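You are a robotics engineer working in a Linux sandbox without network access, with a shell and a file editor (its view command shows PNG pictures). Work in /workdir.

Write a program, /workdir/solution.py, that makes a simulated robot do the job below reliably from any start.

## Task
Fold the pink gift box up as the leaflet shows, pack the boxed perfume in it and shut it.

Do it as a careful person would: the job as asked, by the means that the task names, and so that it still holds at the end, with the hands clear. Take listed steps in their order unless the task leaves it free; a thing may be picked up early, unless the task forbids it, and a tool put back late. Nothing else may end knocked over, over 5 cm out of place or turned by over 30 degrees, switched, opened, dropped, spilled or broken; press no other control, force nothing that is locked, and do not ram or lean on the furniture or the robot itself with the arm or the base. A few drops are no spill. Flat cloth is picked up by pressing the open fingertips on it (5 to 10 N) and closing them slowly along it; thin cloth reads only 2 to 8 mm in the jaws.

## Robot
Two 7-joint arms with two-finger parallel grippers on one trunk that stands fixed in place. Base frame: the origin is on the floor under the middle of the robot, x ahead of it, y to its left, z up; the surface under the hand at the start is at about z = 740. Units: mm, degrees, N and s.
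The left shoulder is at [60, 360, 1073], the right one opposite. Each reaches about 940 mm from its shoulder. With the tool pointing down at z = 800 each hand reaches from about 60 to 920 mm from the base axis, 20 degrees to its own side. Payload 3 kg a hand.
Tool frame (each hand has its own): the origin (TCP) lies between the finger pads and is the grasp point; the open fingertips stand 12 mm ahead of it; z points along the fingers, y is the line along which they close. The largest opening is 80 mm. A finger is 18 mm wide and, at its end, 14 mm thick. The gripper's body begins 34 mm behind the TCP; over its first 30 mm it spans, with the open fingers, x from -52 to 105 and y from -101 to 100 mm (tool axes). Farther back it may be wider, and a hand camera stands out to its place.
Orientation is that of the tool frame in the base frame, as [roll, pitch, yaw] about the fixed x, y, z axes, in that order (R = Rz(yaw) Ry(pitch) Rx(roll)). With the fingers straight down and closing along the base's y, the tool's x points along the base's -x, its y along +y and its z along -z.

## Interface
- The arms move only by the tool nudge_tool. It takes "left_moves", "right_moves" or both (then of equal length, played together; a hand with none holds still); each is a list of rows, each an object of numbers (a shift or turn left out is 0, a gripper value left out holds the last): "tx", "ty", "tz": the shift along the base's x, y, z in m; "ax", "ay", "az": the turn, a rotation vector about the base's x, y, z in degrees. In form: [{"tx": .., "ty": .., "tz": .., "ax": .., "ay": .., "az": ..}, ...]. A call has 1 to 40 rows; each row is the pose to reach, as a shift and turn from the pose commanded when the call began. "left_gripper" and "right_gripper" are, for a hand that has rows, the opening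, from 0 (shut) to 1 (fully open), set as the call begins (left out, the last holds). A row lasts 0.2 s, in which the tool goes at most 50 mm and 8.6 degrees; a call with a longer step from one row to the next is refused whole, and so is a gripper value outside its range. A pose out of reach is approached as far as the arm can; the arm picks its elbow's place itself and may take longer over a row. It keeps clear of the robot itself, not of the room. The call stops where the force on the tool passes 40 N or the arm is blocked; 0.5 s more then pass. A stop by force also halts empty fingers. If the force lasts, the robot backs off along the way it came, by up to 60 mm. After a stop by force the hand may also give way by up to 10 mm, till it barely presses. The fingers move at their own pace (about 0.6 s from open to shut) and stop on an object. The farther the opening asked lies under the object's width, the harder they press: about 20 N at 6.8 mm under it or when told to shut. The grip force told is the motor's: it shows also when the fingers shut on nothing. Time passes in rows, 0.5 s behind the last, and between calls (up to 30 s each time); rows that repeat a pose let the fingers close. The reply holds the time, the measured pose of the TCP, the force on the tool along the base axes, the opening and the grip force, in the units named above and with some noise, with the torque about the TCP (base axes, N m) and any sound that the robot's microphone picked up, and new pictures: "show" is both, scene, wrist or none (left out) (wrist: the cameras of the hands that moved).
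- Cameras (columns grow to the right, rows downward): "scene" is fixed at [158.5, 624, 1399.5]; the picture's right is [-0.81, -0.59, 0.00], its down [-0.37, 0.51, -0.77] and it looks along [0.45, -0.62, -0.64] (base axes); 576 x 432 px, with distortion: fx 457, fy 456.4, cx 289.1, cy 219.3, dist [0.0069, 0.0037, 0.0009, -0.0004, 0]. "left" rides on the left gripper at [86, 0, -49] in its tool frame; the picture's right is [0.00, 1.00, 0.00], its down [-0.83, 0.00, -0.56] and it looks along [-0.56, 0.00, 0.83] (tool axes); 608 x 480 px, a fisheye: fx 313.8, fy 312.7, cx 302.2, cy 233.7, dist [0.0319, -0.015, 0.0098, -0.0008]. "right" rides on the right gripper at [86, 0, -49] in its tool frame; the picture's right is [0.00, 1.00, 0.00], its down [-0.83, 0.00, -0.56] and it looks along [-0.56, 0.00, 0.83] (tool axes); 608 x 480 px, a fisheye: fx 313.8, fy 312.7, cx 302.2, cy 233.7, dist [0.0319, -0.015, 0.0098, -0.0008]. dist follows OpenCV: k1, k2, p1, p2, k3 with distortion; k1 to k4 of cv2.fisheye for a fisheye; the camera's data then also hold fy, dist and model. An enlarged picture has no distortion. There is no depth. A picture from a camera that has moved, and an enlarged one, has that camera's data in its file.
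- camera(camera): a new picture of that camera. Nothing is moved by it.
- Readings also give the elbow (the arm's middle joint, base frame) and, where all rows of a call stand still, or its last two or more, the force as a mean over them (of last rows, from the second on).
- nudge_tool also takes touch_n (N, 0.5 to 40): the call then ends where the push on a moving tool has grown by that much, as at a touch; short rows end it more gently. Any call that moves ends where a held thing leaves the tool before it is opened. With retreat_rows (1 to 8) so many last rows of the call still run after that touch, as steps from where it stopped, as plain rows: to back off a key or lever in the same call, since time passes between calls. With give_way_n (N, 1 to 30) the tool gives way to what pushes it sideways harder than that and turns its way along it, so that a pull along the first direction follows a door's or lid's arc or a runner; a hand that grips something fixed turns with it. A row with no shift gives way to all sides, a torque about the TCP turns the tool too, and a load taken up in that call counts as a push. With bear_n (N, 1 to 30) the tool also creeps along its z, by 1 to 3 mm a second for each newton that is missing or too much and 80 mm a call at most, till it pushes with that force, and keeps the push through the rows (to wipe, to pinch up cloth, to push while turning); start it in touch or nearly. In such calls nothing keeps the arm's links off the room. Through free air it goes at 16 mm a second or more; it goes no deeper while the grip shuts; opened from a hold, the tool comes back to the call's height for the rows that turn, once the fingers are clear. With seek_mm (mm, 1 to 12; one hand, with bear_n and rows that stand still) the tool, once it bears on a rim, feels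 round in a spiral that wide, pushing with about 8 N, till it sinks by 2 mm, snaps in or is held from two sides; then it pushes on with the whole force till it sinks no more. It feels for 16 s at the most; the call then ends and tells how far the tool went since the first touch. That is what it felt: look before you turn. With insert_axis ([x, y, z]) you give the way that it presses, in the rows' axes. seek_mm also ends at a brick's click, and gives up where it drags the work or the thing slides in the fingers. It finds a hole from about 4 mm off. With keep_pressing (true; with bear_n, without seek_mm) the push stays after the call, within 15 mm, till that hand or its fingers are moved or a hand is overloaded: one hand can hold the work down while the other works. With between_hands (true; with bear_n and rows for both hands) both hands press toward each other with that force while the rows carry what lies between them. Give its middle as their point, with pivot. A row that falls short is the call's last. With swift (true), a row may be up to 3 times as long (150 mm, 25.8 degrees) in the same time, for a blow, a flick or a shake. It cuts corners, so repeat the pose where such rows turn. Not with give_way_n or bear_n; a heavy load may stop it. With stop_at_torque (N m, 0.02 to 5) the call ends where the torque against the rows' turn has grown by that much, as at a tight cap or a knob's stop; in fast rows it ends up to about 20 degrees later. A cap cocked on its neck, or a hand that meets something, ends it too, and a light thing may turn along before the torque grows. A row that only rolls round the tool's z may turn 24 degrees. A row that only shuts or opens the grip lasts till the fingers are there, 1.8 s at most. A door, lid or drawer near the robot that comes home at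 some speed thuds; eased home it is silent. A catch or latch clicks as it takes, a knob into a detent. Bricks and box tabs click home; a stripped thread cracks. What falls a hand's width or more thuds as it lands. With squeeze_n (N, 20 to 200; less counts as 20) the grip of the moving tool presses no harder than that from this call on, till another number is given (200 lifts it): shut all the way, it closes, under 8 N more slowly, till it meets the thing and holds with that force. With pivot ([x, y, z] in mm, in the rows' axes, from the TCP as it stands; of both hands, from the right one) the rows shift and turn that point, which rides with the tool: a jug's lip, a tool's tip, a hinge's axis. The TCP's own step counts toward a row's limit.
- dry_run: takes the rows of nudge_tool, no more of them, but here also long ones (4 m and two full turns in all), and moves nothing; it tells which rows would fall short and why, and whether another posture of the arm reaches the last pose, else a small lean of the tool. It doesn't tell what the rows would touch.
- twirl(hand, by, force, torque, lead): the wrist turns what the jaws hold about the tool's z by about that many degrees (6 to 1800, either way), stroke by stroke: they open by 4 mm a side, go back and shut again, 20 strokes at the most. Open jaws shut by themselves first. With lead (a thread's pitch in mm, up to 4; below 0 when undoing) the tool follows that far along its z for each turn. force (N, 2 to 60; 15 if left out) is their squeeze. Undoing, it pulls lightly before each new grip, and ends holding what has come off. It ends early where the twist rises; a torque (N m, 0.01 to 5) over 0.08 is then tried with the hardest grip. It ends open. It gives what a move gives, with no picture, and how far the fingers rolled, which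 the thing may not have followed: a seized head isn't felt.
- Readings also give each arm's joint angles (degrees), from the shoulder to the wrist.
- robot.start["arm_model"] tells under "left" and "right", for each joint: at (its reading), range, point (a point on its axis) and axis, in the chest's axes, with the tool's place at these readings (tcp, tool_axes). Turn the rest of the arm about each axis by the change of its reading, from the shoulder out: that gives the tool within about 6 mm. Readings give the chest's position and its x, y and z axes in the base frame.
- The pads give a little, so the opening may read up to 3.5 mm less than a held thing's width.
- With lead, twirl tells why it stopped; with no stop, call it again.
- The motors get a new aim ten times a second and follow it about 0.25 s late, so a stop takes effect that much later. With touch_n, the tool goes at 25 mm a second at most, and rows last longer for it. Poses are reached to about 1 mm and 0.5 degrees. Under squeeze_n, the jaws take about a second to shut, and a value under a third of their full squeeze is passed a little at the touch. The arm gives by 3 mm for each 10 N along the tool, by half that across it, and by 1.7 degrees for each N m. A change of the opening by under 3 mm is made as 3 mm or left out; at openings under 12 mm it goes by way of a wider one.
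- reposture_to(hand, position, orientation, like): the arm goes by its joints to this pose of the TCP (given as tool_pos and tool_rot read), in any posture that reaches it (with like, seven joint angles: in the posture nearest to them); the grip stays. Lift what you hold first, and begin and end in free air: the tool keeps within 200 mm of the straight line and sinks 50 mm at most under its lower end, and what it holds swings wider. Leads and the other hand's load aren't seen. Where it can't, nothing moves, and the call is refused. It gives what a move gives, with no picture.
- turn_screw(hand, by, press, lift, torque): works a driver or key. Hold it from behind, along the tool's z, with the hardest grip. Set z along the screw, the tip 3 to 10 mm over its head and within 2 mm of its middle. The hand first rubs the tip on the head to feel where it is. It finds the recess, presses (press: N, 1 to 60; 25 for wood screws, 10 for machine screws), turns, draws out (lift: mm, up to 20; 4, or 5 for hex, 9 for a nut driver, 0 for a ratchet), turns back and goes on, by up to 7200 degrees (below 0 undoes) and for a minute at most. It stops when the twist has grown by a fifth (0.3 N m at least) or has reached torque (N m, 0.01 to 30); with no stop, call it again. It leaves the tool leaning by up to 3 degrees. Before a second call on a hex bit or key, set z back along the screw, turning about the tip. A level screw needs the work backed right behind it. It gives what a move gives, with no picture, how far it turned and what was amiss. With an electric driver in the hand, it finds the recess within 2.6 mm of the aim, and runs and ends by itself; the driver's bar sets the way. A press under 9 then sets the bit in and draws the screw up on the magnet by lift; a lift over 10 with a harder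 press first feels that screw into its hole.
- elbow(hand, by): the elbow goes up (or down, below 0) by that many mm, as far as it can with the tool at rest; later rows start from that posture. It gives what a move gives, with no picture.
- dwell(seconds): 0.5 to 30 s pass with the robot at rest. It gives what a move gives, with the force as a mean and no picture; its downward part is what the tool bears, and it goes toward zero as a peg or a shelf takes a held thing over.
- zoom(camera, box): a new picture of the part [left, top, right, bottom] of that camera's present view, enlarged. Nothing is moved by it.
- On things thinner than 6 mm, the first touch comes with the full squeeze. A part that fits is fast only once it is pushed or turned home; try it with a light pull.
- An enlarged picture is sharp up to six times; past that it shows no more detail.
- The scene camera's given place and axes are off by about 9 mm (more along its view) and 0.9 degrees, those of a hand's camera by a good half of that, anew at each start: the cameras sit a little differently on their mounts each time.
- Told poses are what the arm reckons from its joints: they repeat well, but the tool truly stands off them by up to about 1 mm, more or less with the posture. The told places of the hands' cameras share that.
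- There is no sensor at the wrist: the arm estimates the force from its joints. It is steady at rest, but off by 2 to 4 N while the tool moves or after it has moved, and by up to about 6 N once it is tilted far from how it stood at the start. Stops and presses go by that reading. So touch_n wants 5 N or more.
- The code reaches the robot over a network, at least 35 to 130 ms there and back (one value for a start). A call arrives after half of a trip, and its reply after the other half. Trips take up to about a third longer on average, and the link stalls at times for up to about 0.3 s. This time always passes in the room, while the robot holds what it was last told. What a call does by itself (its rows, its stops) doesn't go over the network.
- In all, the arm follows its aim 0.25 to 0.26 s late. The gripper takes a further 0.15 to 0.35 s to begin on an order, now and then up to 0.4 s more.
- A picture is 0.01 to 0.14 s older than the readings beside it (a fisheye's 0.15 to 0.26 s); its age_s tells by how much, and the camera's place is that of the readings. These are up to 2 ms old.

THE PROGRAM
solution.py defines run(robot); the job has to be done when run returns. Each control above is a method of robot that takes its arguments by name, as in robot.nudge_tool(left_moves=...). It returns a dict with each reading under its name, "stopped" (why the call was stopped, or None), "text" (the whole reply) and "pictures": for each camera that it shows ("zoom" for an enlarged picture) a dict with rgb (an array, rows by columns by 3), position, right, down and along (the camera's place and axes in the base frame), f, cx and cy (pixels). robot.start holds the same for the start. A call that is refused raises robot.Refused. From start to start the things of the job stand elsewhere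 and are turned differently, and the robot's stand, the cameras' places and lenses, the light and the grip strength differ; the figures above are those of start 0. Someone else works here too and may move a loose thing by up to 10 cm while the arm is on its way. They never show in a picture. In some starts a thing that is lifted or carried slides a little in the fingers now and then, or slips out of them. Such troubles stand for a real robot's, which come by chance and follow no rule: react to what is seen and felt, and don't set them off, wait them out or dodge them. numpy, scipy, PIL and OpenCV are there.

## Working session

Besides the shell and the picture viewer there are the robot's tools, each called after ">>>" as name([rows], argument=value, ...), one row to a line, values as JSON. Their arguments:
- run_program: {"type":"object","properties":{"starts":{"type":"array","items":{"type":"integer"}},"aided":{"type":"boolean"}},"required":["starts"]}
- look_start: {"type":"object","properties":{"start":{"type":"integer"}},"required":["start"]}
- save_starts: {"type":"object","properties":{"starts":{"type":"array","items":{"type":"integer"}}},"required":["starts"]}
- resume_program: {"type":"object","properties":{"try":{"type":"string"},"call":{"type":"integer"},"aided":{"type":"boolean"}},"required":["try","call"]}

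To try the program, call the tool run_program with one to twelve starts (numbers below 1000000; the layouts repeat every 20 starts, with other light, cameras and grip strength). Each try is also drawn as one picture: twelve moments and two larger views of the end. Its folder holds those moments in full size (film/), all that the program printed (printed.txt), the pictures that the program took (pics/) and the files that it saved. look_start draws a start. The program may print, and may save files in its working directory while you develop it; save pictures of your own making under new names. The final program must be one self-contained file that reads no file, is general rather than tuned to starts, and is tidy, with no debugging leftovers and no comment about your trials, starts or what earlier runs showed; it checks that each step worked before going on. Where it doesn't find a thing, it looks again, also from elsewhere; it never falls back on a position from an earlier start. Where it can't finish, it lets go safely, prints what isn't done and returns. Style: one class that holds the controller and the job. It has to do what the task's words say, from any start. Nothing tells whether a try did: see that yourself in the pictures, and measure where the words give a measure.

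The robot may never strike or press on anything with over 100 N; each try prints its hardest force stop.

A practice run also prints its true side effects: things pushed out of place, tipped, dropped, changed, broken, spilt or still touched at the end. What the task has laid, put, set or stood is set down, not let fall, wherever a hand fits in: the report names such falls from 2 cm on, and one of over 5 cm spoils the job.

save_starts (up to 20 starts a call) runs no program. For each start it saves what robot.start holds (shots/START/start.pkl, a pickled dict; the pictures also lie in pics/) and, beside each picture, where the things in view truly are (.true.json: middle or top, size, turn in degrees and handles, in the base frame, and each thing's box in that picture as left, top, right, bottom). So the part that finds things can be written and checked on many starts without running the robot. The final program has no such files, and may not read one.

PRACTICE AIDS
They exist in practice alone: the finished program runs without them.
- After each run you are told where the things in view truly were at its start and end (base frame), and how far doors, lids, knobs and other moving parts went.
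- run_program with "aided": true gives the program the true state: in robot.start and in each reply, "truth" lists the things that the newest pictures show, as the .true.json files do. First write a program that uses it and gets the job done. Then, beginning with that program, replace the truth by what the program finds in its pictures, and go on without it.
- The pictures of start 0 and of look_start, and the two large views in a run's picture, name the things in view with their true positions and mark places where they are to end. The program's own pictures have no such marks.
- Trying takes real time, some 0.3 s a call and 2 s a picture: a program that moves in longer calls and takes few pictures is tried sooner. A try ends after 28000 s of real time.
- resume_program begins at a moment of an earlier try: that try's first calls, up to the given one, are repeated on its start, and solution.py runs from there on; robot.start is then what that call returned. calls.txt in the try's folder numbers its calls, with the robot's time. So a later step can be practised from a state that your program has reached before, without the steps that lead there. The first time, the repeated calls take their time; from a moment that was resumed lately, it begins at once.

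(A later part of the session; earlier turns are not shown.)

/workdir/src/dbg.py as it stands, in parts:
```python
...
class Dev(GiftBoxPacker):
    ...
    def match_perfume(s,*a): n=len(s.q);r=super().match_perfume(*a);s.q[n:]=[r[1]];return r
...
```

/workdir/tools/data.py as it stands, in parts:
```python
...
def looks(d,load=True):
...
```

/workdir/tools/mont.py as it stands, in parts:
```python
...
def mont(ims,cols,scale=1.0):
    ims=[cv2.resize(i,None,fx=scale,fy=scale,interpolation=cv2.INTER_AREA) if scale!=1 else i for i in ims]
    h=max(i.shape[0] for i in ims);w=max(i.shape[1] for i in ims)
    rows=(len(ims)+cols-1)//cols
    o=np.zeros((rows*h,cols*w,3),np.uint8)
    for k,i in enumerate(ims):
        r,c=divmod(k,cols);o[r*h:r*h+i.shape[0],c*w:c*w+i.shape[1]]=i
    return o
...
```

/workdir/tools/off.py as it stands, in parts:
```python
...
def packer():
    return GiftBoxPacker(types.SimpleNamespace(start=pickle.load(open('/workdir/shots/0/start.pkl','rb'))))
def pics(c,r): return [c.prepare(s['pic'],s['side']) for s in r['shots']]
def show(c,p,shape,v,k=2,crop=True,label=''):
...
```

```bash
cd /workdir; export OMP_NUM_THREADS=1; cat > /tmp/t6.py <<'E'
exec(open('/workdir/tools/off.py').read())
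ims=[]
for s in (23,30):
    R=looks(f'/workdir/runs/044_start{s}');r=[r for r in R if r['kind']=='perfume' and r['step'].startswith('pack')][0]
    c=packer();c.mounts=r['prior']['mounts'];t=r['truth']['boxed perfume']
    for k,p in enumerate(pics(c,r)):
        v,q=c.match_perfume([p],r['prior']['perfume'],400 if k else 150);print(v,q)
        im=show(c,p,c.carton,v,k=1,crop=False);im[p['green']>.5]=(255,0,255);ims.append(im)
cv2.imwrite('/workdir/view/a.png',mont(ims,4,.7))
E
python /tmp/t6.py
```

```text
[ 510.6 -319.5  129.     0.     0.    16. ] 0.0
[ 409.1 -327.5    6.     0.     0.    16. ] 0.0
[ 503.8 -319.4   90.1   -0.     0.    16. ] 0.0
[  58.7 -711.5  -15.     0.     0.    16. ] 0.0
[ 441.6 -320.8   33.     0.     0.    16. ] 0.0
[ 466.8 -349.8  158.1   -0.     0.    16. ] 0.0
[ 500.4 -323.2   89.9    0.     0.    16. ] 0.0
[  58.5 -711.7  -15.     0.     0.    16. ] 0.0
```

View /workdir/view/a.png

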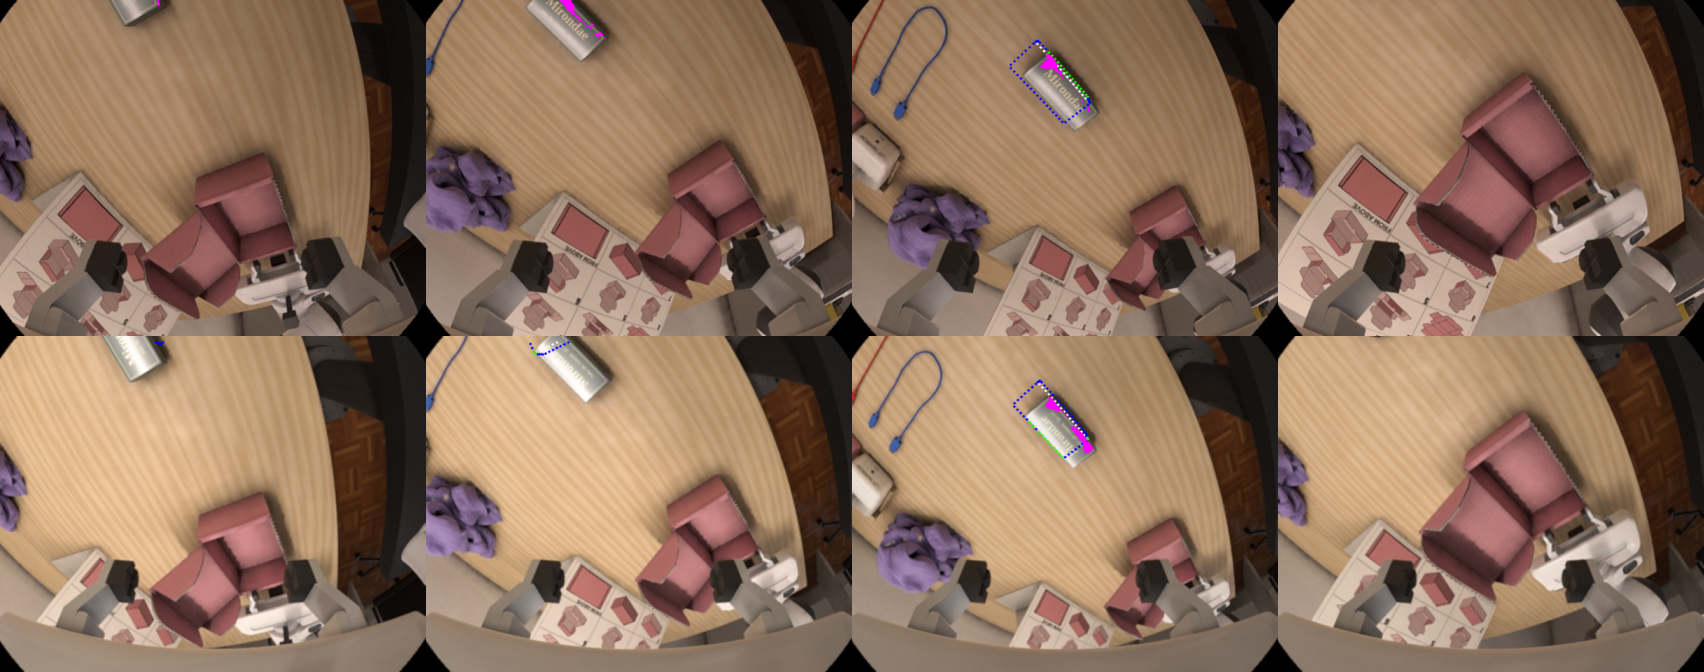

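```bash
cd /workdir; for d in runs/044_start2[0238] runs/044_start30 runs/043_start6 runs/043_start13; do echo $d; grep -m5 -E 'tip_blank_up' $d/log.txt | sed -n 2,4p | cut -c1-140; done; cat > /tmp/t6.py <<'E'
exec(open('/workdir/tools/off.py').read())
R=looks(f'/workdir/runs/044_start26');ims=[s['pic']['rgb'][:,:,::-1] for i in (7,8,9,10) for s in R[i]['shots']]
cv2.imwrite('/workdir/view/a.png',mont(ims,3,.9))
for r in R:
    t=r['truth'].get('gift box leaflet')
    if t: print(t['centre'],t['yaw'],t.get('tilt'),end=';')
print(t)
E
python /tmp/t6.py
```

```text
runs/044_start20
[54] tip_blank_up:205 t=75 L p=-111,232,12 o=30.1 F=-2,-2,5 R F=8,-4,24 |  | d=-1,0,-0
[55] tip_blank_up:207 t=77 L p=-95,234,14 o=29.1 F=-6,5,0 R F=6,-3,24 |  | d=1,1,-1
[56] tip_blank_up:210 t=81 L p=-92,26,287 o=29.0 F=-6,0,-2 R F=6,2,23 | F=69 B=6 TUCK=-6 | d=6,3,-4 tilt=70
runs/044_start22
[55] tip_blank_up:205 t=77 L p=-111,232,12 o=29.9 F=1,-1,5 R F=5,-1,24 |  | d=1,0,-0
[56] tip_blank_up:207 t=79 L p=-95,233,13 o=28.9 F=-5,4,-1 R F=4,0,24 |  | d=2,1,-1
[57] tip_blank_up:210 t=82 L p=-90,25,287 o=28.6 F=-6,2,-0 R F=7,2,25 | F=70 B=6 TUCK=-6 | d=7,2,-4 tilt=70
runs/044_start23
[55] tip_blank_up:205 t=80 L p=-111,232,12 o=30.0 F=1,1,3 R F=7,-3,24 |  | d=2,-0,0
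[56] tip_blank_up:207 t=82 L p=-95,234,13 o=29.5 F=-4,3,-2 R F=7,-3,22 |  | d=4,1,-1
[57] tip_blank_up:210 t=86 L p=-91,26,286 o=29.2 F=-4,2,-2 R F=8,-2,24 | F=70 B=6 TUCK=-6 | d=8,3,-3 tilt=70
runs/044_start28
[48] tip_blank_up:205 t=69 L p=-112,232,12 o=29.8 F=1,-4,10 R F=6,-2,23 |  | d=-1,0,-0
[49] tip_blank_up:207 t=71 L p=-95,233,13 o=29.4 F=-2,0,2 R F=6,-2,23 |  | d=1,1,-1
[50] tip_blank_up:210 t=75 L p=-92,25,286 o=29.1 F=-5,1,0 R F=5,1,25 | F=70 B=6 TUCK=-6 | d=6,3,-4 tilt=70
runs/044_start30
[56] tip_blank_up:205 t=84 L p=-112,232,12 o=30.2 F=-2,2,3 R F=6,-4,24 |  | d=0,1,-0
[57] tip_blank_up:207 t=86 L p=-96,234,13 o=29.4 F=-6,4,-0 R F=7,-4,24 |  | d=2,1,-1
[58] tip_blank_up:210 t=90 L p=-92,26,286 o=29.1 F=-9,3,-2 R F=9,-1,24 | F=69 B=7 TUCK=-6 | d=7,4,-3 tilt=70
runs/043_start6
[37] tip_blank_up:191 t=60 L p=-111,231,12 o=30.0 F=-1,-1,5 R F=6,-1,24 |  | d=-0,-0,-0
[38] tip_blank_up:193 t=62 L p=-95,233,14 o=29.6 F=-6,2,-0 R F=6,-1,24 |  | d=2,0,-1
[39] tip_blank_up:196 t=66 L p=-91,25,287 o=29.2 F=-6,1,-4 R F=11,-1,26 | F=70 B=6 TUCK=-6 | d=6,2,-3 tilt=70
runs/043_start13
[36] tip_blank_up:191 t=52 L p=-112,232,12 o=29.8 F=-2,-1,6 R F=7,-2,24 |  | d=0,0,-0
[37] tip_blank_up:193 t=54 L p=-95,233,13 o=29.4 F=-5,3,-0 R F=6,-2,23 |  | d=2,1,-1
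[38] tip_blank_up:196 t=57 L p=-91,25,287 o=29.1 F=-7,0,-2 R F=8,1,24 | F=70 B=6 TUCK=-6 | d=7,3,-3 tilt=70
[787.0, 206.0, 873.0] -92.0 0;[789.0, 206.0, 873.0] -91.0 0;[790.0, 206.0, 873.0] -91.0 0;[791.0, 206.0, 873.0] -91.0 0;[791.0, 206.0, 873.0] -91.0 0;{'name': 'gift box leaflet', 'centre': [791.0, 206.0, 873.0], 'size': [420.0, 193.0, 265.0], 'yaw': -91.0, 'tilt': 0, 'foot_top_z': [740.0, 1005.0]}
```

View /workdir/view/a.png

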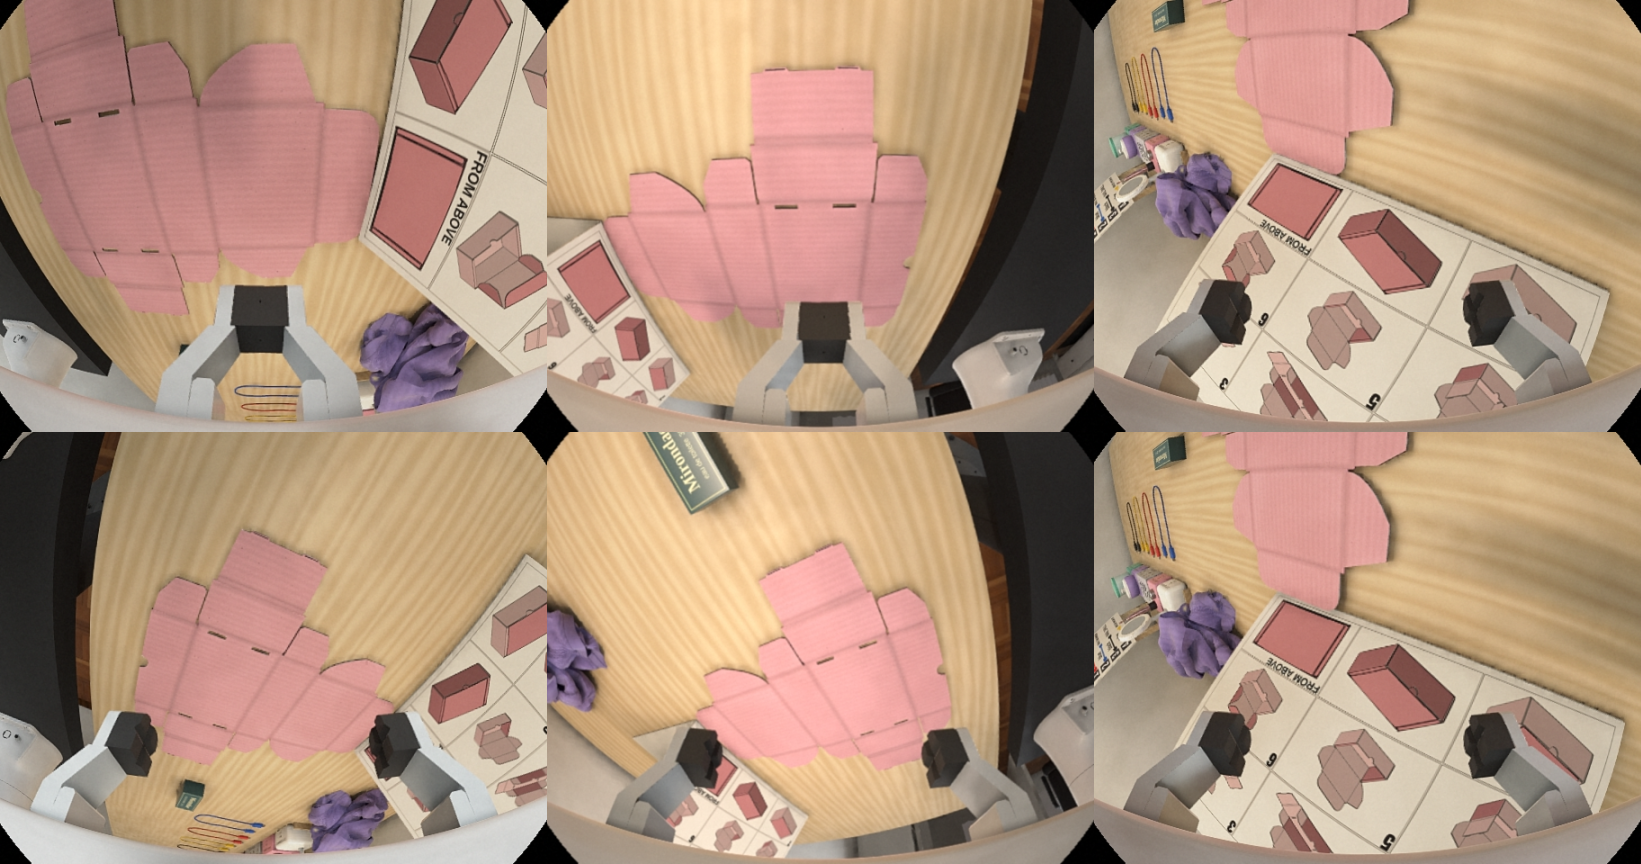

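```bash
cd /workdir; ls runs/044_start23; sed -n 238,241p runs/044_start23/calls.txt | cut -c1-600; for s in 20 22 23 28 30; do echo $s; grep -E 'roll_side_wall:39[45]' runs/044_start$s/log.txt | cut -c1-170; done; sed -n '/\[240\]/,/## fold_wing/p' runs/044_start23/log.txt | cut -c1-160 | head -22
```

```text
calls.txt
film
film.png
log.txt
looks.pkl
pics
printed.txt
solution.py
238 434.6 s nudge_tool
239 437.3 s dwell
240 438.4 s nudge_tool
241 440.2 s nudge_tool
20
[179] roll_side_wall:394 t=329 L F=-5,-1,15 R p=143,-0,114 o=0.0 F=0,-1,0 | B=78 lfe=85 rfe=88 lbe=82 rbe=83 ro=67 rt=3 ri=3 | d=-1,1,0
[180] roll_side_wall:395 t=331 L F=-1,-0,13 R p=126,0,116 o=47.9 F=2,-1,1 | B=78 lfe=85 lbe=82 ro=87 rt=5 ri=4 | d=-1,1,0
[232] roll_side_wall:394 t=408 L p=-144,-1,115 o=0.0 F=1,0,-1 R F=5,1,14 | B=88 lfe=88 lbe=87 lo=67 lt=3 rt=88 li=3 | d=0,1,-1
[233] roll_side_wall:395 t=410 L p=-127,-1,117 o=48.0 F=-2,1,-0 R F=4,1,14 | B=88 lo=87 lt=5 rt=88 li=4 | d=0,1,-0
22
[184] roll_side_wall:394 t=336 L F=-1,-2,14 R p=143,-1,114 o=0.0 F=0,-1,1 | B=78 lfe=84 rfe=88 lbe=82 rbe=83 ro=68 rt=3 ri=3 | d=-0,1,0
[185] roll_side_wall:395 t=338 L F=-6,-2,18 R p=126,0,117 o=47.9 F=0,-1,1 | B=78 lfe=84 lbe=82 ro=87 rt=5 ri=4 | d=-0,1,0
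[237] roll_side_wall:394 t=414 L p=-144,0,114 o=0.0 F=1,-1,-1 R F=4,-2,15 | B=88 lfe=88 lbe=87 lo=66 lt=3 rt=88 li=3 | d=2,0,-0
[238] roll_side_wall:395 t=416 L p=-127,0,117 o=47.9 F=-1,-1,-1 R F=2,-2,15 | B=88 lo=86 lt=5 rt=88 li=5 | d=2,0,-0
23
[194] roll_side_wall:394 t=366 L F=-2,1,16 R p=144,-1,114 o=0.0 F=-0,2,-1 | B=79 lfe=84 rfe=88 lbe=81 rbe=84 ro=68 rt=3 ri=3 | d=1,-0,0
[195] roll_side_wall:395 t=368 L F=-1,1,16 R p=127,0,117 o=48.5 F=1,-2,-1 | B=79 lfe=84 lbe=81 ro=86 rt=5 ri=5 | d=1,-0,0
[240] roll_side_wall:394 t=438 L p=-108,-4,116 o=10.0 F=1,3,-2 R F=0,-1,0 STOP stopped in row 2 (left hand):  at 40 N  | B=88 lo=86 lt=5 rt=88 li=4 | d=3,1,-0
[264] roll_side_wall:394 t=476 L p=-143,-1,114 o=0.0 F=1,1,-0 R F=2,-2,16 | B=88 lfe=88 lbe=87 lo=67 lt=3 rt=88 li=3 | d=2,0,-0
[265] roll_side_wall:395 t=479 L p=-126,0,117 o=47.5 F=-1,1,-1 R F=1,-1,16 | B=88 lo=86 lt=5 rt=88 li=4 | d=2,0,-0
28
[177] roll_side_wall:394 t=325 L F=-3,-3,16 R p=144,-0,115 o=0.0 F=1,0,-0 | B=78 lfe=84 rfe=88 lbe=83 rbe=83 ro=67 rt=3 ri=3 | d=-0,-1,-0
[178] roll_side_wall:395 t=326 L F=-2,-2,16 R p=127,-0,117 o=47.8 F=1,-1,-1 | B=78 lfe=84 lbe=83 rbe=88 ro=86 rt=5 ri=5 | d=-0,-1,-0
[238] roll_side_wall:394 t=412 L p=-109,-4,116 o=9.9 F=1,-2,2 R F=1,2,-0 STOP stopped in row 2 (left hand):  at 40 N  | B=88 lo=86 lt=4 rt=88 li=4 | d=-0,0,-1
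[262] roll_side_wall:394 t=448 L p=-144,-0,114 o=0.0 F=3,-1,1 R F=6,-1,15 | B=88 lfe=88 lbe=87 lo=68 lt=3 rt=88 li=3 | d=0,-0,-0
[263] roll_side_wall:395 t=450 L p=-126,-0,116 o=47.8 F=-1,-2,2 R F=4,-1,15 | B=88 lo=87 lt=5 rt=88 li=4 | d=0,-0,-0
30
[181] roll_side_wall:394 t=345 L F=-7,-1,18 R p=144,-1,115 o=0.0 F=1,-2,0 | B=78 lfe=84 rfe=88 lbe=83 rbe=83 ro=68 rt=3 ri=3 | d=2,0,-0
[182] roll_side_wall:395 t=347 L F=-3,-1,16 R p=127,-0,117 o=48.4 F=2,-1,0 | B=78 lfe=84 lbe=83 ro=88 rt=5 ri=4 | d=1,0,-0
[248] roll_side_wall:394 t=447 L p=-143,1,115 o=0.0 F=-1,0,1 R F=6,-2,15 | B=88 lfe=88 lbe=87 lo=67 lt=3 rt=88 li=3 ri=92 | d=1,-0,-0
[249] roll_side_wall:395 t=449 L p=-127,0,118 o=47.8 F=1,-0,1 R F=5,-2,14 | B=88 lo=87 lt=5 rt=88 li=4 ri=92 | d=1,-0,-0
[240] roll_side_wall:394 t=438 L p=-108,-4,116 o=10.0 F=1,3,-2 R F=0,-1,0 STOP stopped in row 2 (left hand):  at 40 N  | B=88 lo=86 lt=5 rt=88 li=4 | d=3,1,-0
[241] let_go:692 t=440 L p=-107,-4,116 o=30.0 F=-0,4,-3 R F=1,-0,1 | B=88 lt=6 rt=88 li=5 | d=3,0,-0
[242] let_go:694 t=442 L p=-108,-4,270 o=30.0 F=2,3,-1 R F=0,0,1 | B=88 lfe=86 lbe=84 lo=49 rt=88 | d=3,0,0
[243] stand_by:858 t=445 L p=-200,-19,232 o=79.8 F=2,3,-1 R F=-0,-0,2 | B=88 lfe=86 lbe=84 lo=49 rt=88 | d=3,0,0
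[244] release:630 t=447 R p=54,-54,44 o=30.0 F=-0,-0,2 | B=88 lfe=86 lbe=84 lo=49 rt=88 | d=3,0,0
[245] release:631 t=448 R p=114,-104,134 o=30.0 F=-0,1,1 | B=88 rt=88 | d=3,-0,0
[246] stand_by:858 t=450 R p=199,-20,232 o=80.0 F=-0,-1,-1 | lfe=86 lbe=84 lo=49 rt=88 | d=3,0,-0
   q l -89,50,104,144,-55,66,-13 sw=51 r -62,44,96,135,-50,63,-0 sw=45 place 501,72,-90
## FAILED
## fold_side_wall(-1,) 1
   look#29 q=0.71 place=501.2,72.2,-89.8 lo=50/49 err=-2.5,-0.2,0.0
   look#30 q=0.67 place=501.3,72.1,-89.8  err=-2.4,-0.2,0.0
[253] hold_wall:598 t=458 R p=54,-54,44 o=40.0 F=1,-0,1 | B=88 lfe=86 lbe=84 lo=49 rt=88 | d=2,-0,0
[254] hold_wall:600 t=460 R p=54,-54,44 o=3.0 F=1,-0,1 | B=88 lfe=86 lbe=84 lo=48 rt=88 | d=2,-0,-0
   look#31 q=0.53 place=501.0,72.2,-89.7  err=-2.5,-0.1,0.3
[257] raise_side_wall:379 t=463 L p=-238,-29,120 o=0.0 F=1,3,0 R F=1,-1,1 | B=88 lfe=86 lbe=84 rt=88 | d=3,0,0
[258] raise_side_wall:380 t=465 L p=-238,-28,61 o=0.0 F=-0,3,-0 R p=65,-54,52 o=3.0 F=-2,1,2 | B=88 lfe=86 lo=48 rt=88 | d=5,1,-0 tilt=14
[259] raise_side_wall:381 t=466 L p=-213,-28,72 o=0.0 F=1,3,-1 R F=-1,-0,0 | B=88 lfe=86 lo=48 rt=88 | d=5,1,-0 tilt=14
[260] raise_side_wall:382 t=468 L p=-199,-28,67 o=0.0 F=1,2,-1 R p=53,-54,44 o=3.0 F=-0,-1,1 | B=88 lfe=86 lbe=84 lo=48 rt=88 | d=2,-0,-0
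[261] raise_side_wall:384 t=470 R p=53,-54,44 o=3.0 F=2,-2,16 bear=15 | B=88 lfe=86 lbe=84 lo=48 rt=88 | d=2,-0,-0
[262] raise_side_wall:385 t=472 L p=-85,-15,120 o=0.0 F=0,-0,-3 R F=-1,-2,16 | lt=11 rt=88 li=9 | d=2,0,-0
[263] raise_side_wall:387 t=475 L p=-85,-15,120 o=0.0 F=1,1,-1 R p=53,-54,44 o=3.0 F=1,-2,15 | lt=10 rt=88 li=9 | d=2,-0,-0
```

```bash
cd /workdir; cat > tools/sum.py <<'E'
import sys,re,glob,numpy as np
G={}
for d in sorted(sum([glob.glob(f'/workdir/runs/{a}*') for a in sys.argv[1:]],[])):
    for l in open(d+'/log.txt'):
        if l.startswith('## ') and 'FAILED' not in l: st=l.split()[1];k=0
        m=re.match(r'   (look|survey)#\d+ q=(\S*) place=\S+ (.*?) ?err=(\S+)',l)
        if m:
            an=re.findall(r'(\w+)=(-?\d+)/(-?\d+)',m[3]);g=G.setdefault(st,dict(e=[],q=[],a={}))
            g['e'].append([float(x) for x in m[4].split(',')]);g['q'].append(max(float(x) for x in m[2].split(',')))
            for n,a,b in an: g['a'].setdefault(n,[]).append(int(a)-int(b))
for k,g in G.items(): print(k,len(g['e']),abs(np.array(g['e'])).max(0),'q',min(g['q']),' '.join(f'{n}:{min(v)}..{max(v)}' for n,v in g['a'].items()))
E
python tools/sum.py 044; grep -h -E '(ro|lo)=[0-9]+/' runs/044*/log.txt | cut -c1-110 | head -14; grep -h 'LID=[89][0-9]/' runs/044*/log.txt; grep -h underside runs/044_start2[08]/log.txt
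```

```text
survey 6 [1.4 1.3 0.1] q 0.66 
square_blank 15 [2.2 1.2 0.2] q 0.56 
lift_walls 17 [4.1 1.5 0.4] q 0.59 F:-1..0
bring_to_work_place 9 [2.3 1.2 0.2] q 0.41 
fold_front_wall 10 [1.8 0.8 0.2] q 0.42 F:0..7
fold_back_wall 5 [2.4 1.1 0.3] q 0.48 B:-2..-1
fold_back_ear(-1,) 5 [2.  0.9 0.3] q 0.5 B:-1..-1 lbe:0..3
fold_front_ear(-1,) 5 [1.5 0.9 0.2] q 0.49 lfe:0..1
fold_back_ear(1,) 15 [2.3 1.5 0.5] q 0.51 B:-2..0 rbe:0..2
fold_front_ear(1,) 5 [2.  1.2 0.4] q 0.55 rfe:-1..2
fold_side_wall(1,) 20 [2.2 1.4 0.3] q 0.24 B:0..0
fold_side_wall(-1,) 21 [2.5 1.1 0.5] q 0.47 lo:1..1
fold_wing(-1,) 5 [2.  1.5 0.6] q 0.58 
fold_wing(1,) 10 [3.3 0.9 0.6] q 0.55 rw:-3..5
fold_flap 5 [3.1 1.  0.4] q 0.62 LID:-2..0 TUCK:-2..0
shut_lid 9 [1.8 0.9 0.3] q 0.62 LID:-1..0
pack_perfume 14 [3.2 1.2 0.2] q 0.57 
   look#29 q=0.71 place=501.2,72.2,-89.8 lo=50/49 err=-2.5,-0.2,0.0
   look#27 q=0.69 place=499.5,70.2,-89.9 lo=49/48 err=0.7,-0.6,0.2
   look#42 q=0.63 place=500.9,60.0,-92.0 LID=92/92 err=-0.0,-0.2,0.0
   look#47 q=0.65 place=488.4,70.8,-92.1 LID=92/92 err=-1.8,-0.8,-0.0
   look#46 q=0.63 place=496.8,73.9,-91.5 LID=92/92 err=0.1,-0.3,-0.1
   perfume#5 q=0.82 perfume=526,-206,160,0,0,15 true=525,-206,756,160.0,0 underside=1,1,20
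   perfume#6 q=0.84 perfume=501,-300,-90,0,0,25 true=501,-301,766,-90.0,0 underside=1,0,20
   perfume#36 q=0.81 perfume=500,-301,-90,0,0,15 true=500,-301,756,-90.0,0 underside=0,0,29
   perfume#37 q=0.71 perfume=452,-89,-93,0,0,89 true=452,-90,830,-93.0,0 underside=-0,1,29
   perfume#38 q=0.73 perfume=503,60,-93,-1,0,88 true=504,59,830,-93.0,0 underside=0,0,30
   perfume#3 q=0.79 perfume=530,-173,-24,0,0,15 true=531,-172,756,156.0,0 underside=-0,0,19
   perfume#4 q=0.80 perfume=500,-300,-90,0,0,25 true=501,-300,766,90.0,0 underside=0,1,19
   perfume#40 q=0.86 perfume=427,-280,-89,0,0,15 true=427,-280,756,91.0,0 underside=0,0,28
   perfume#41 q=0.79 perfume=456,-77,-91,0,0,89 true=457,-77,829,89.0,0 underside=-0,1,28
   perfume#42 q=0.72 perfume=501,75,-91,-1,0,88 true=501,74,829,89.0,0 underside=0,0,29
```

```bash
cd /workdir; grep -E ' (ro|lo)=[0-9]+ .*err' runs/044*/log.txt | cut -c10-130; cat > tools/ov.py <<'E'
exec(open('/workdir/tools/off.py').read())
ims=[]
for a in sys.argv[1:]:
    d,i=a.split(':');r=looks('/workdir/runs/'+d)[int(i)];c=packer();A=r['after'];c.mounts=A['mounts'];c.resting=r['resting']
    for p in pics(c,r):
        im=show(c,p,*((c.carton,A['perfume']) if r['kind']=='perfume' else (c.blank,np.r_[A['place'],list(A['angles'].values())])),label=a[4:],crop=r['kind']!='perfume');k=500/max(im.shape);ims.append(cv2.resize(im,None,fx=k,fy=k,interpolation=cv2.INTER_AREA))
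cv2.imwrite('/workdir/view/a.png',mont(ims,min(3,len(ims))))
E
python tools/ov.py $(grep -E ' ro=[0-9]+ .*err' runs/044*/log.txt | sort -k3 | head -3 | sed -E 's/runs\/([^\/]*)\/.*look#([0-9]+).*/\1:\2/')
```

```text
start20/log.txt:   look#25 q=0.27 place=500.3,62.0,-92.6 ro=89 err=-0.1,0.3,0.2
start20/log.txt:   look#28 q=0.54 place=499.0,62.1,-92.4 lo=89 err=0.8,-0.9,0.1
start22/log.txt:   look#25 q=0.47 place=488.0,73.2,-92.2 ro=89 err=-2.2,-1.1,-0.0
start22/log.txt:   look#28 q=0.53 place=486.5,71.4,-92.5 lo=89 err=-0.4,-0.6,-0.4
start23/log.txt:   look#26 q=0.24,0.02 place=500.4,71.8,-90.1 ro=91 err=-0.9,-0.6,-0.1
start23/log.txt:   look#32 q=0.52 place=501.0,72.0,-89.6 lo=89 err=-1.1,-0.1,0.1
start28/log.txt:   look#24 q=0.29 place=501.0,71.8,-89.7 ro=89 err=-0.4,0.0,-0.0
start28/log.txt:   look#30 q=0.57 place=498.1,69.5,-90.0 lo=89 err=1.3,-0.8,0.2
start30/log.txt:   look#24 q=0.47 place=499.2,64.4,-91.1 ro=89 err=-1.0,-0.9,0.2
start30/log.txt:   look#27 q=0.51 place=498.9,63.1,-90.6 lo=89 err=0.6,-1.0,0.0
```

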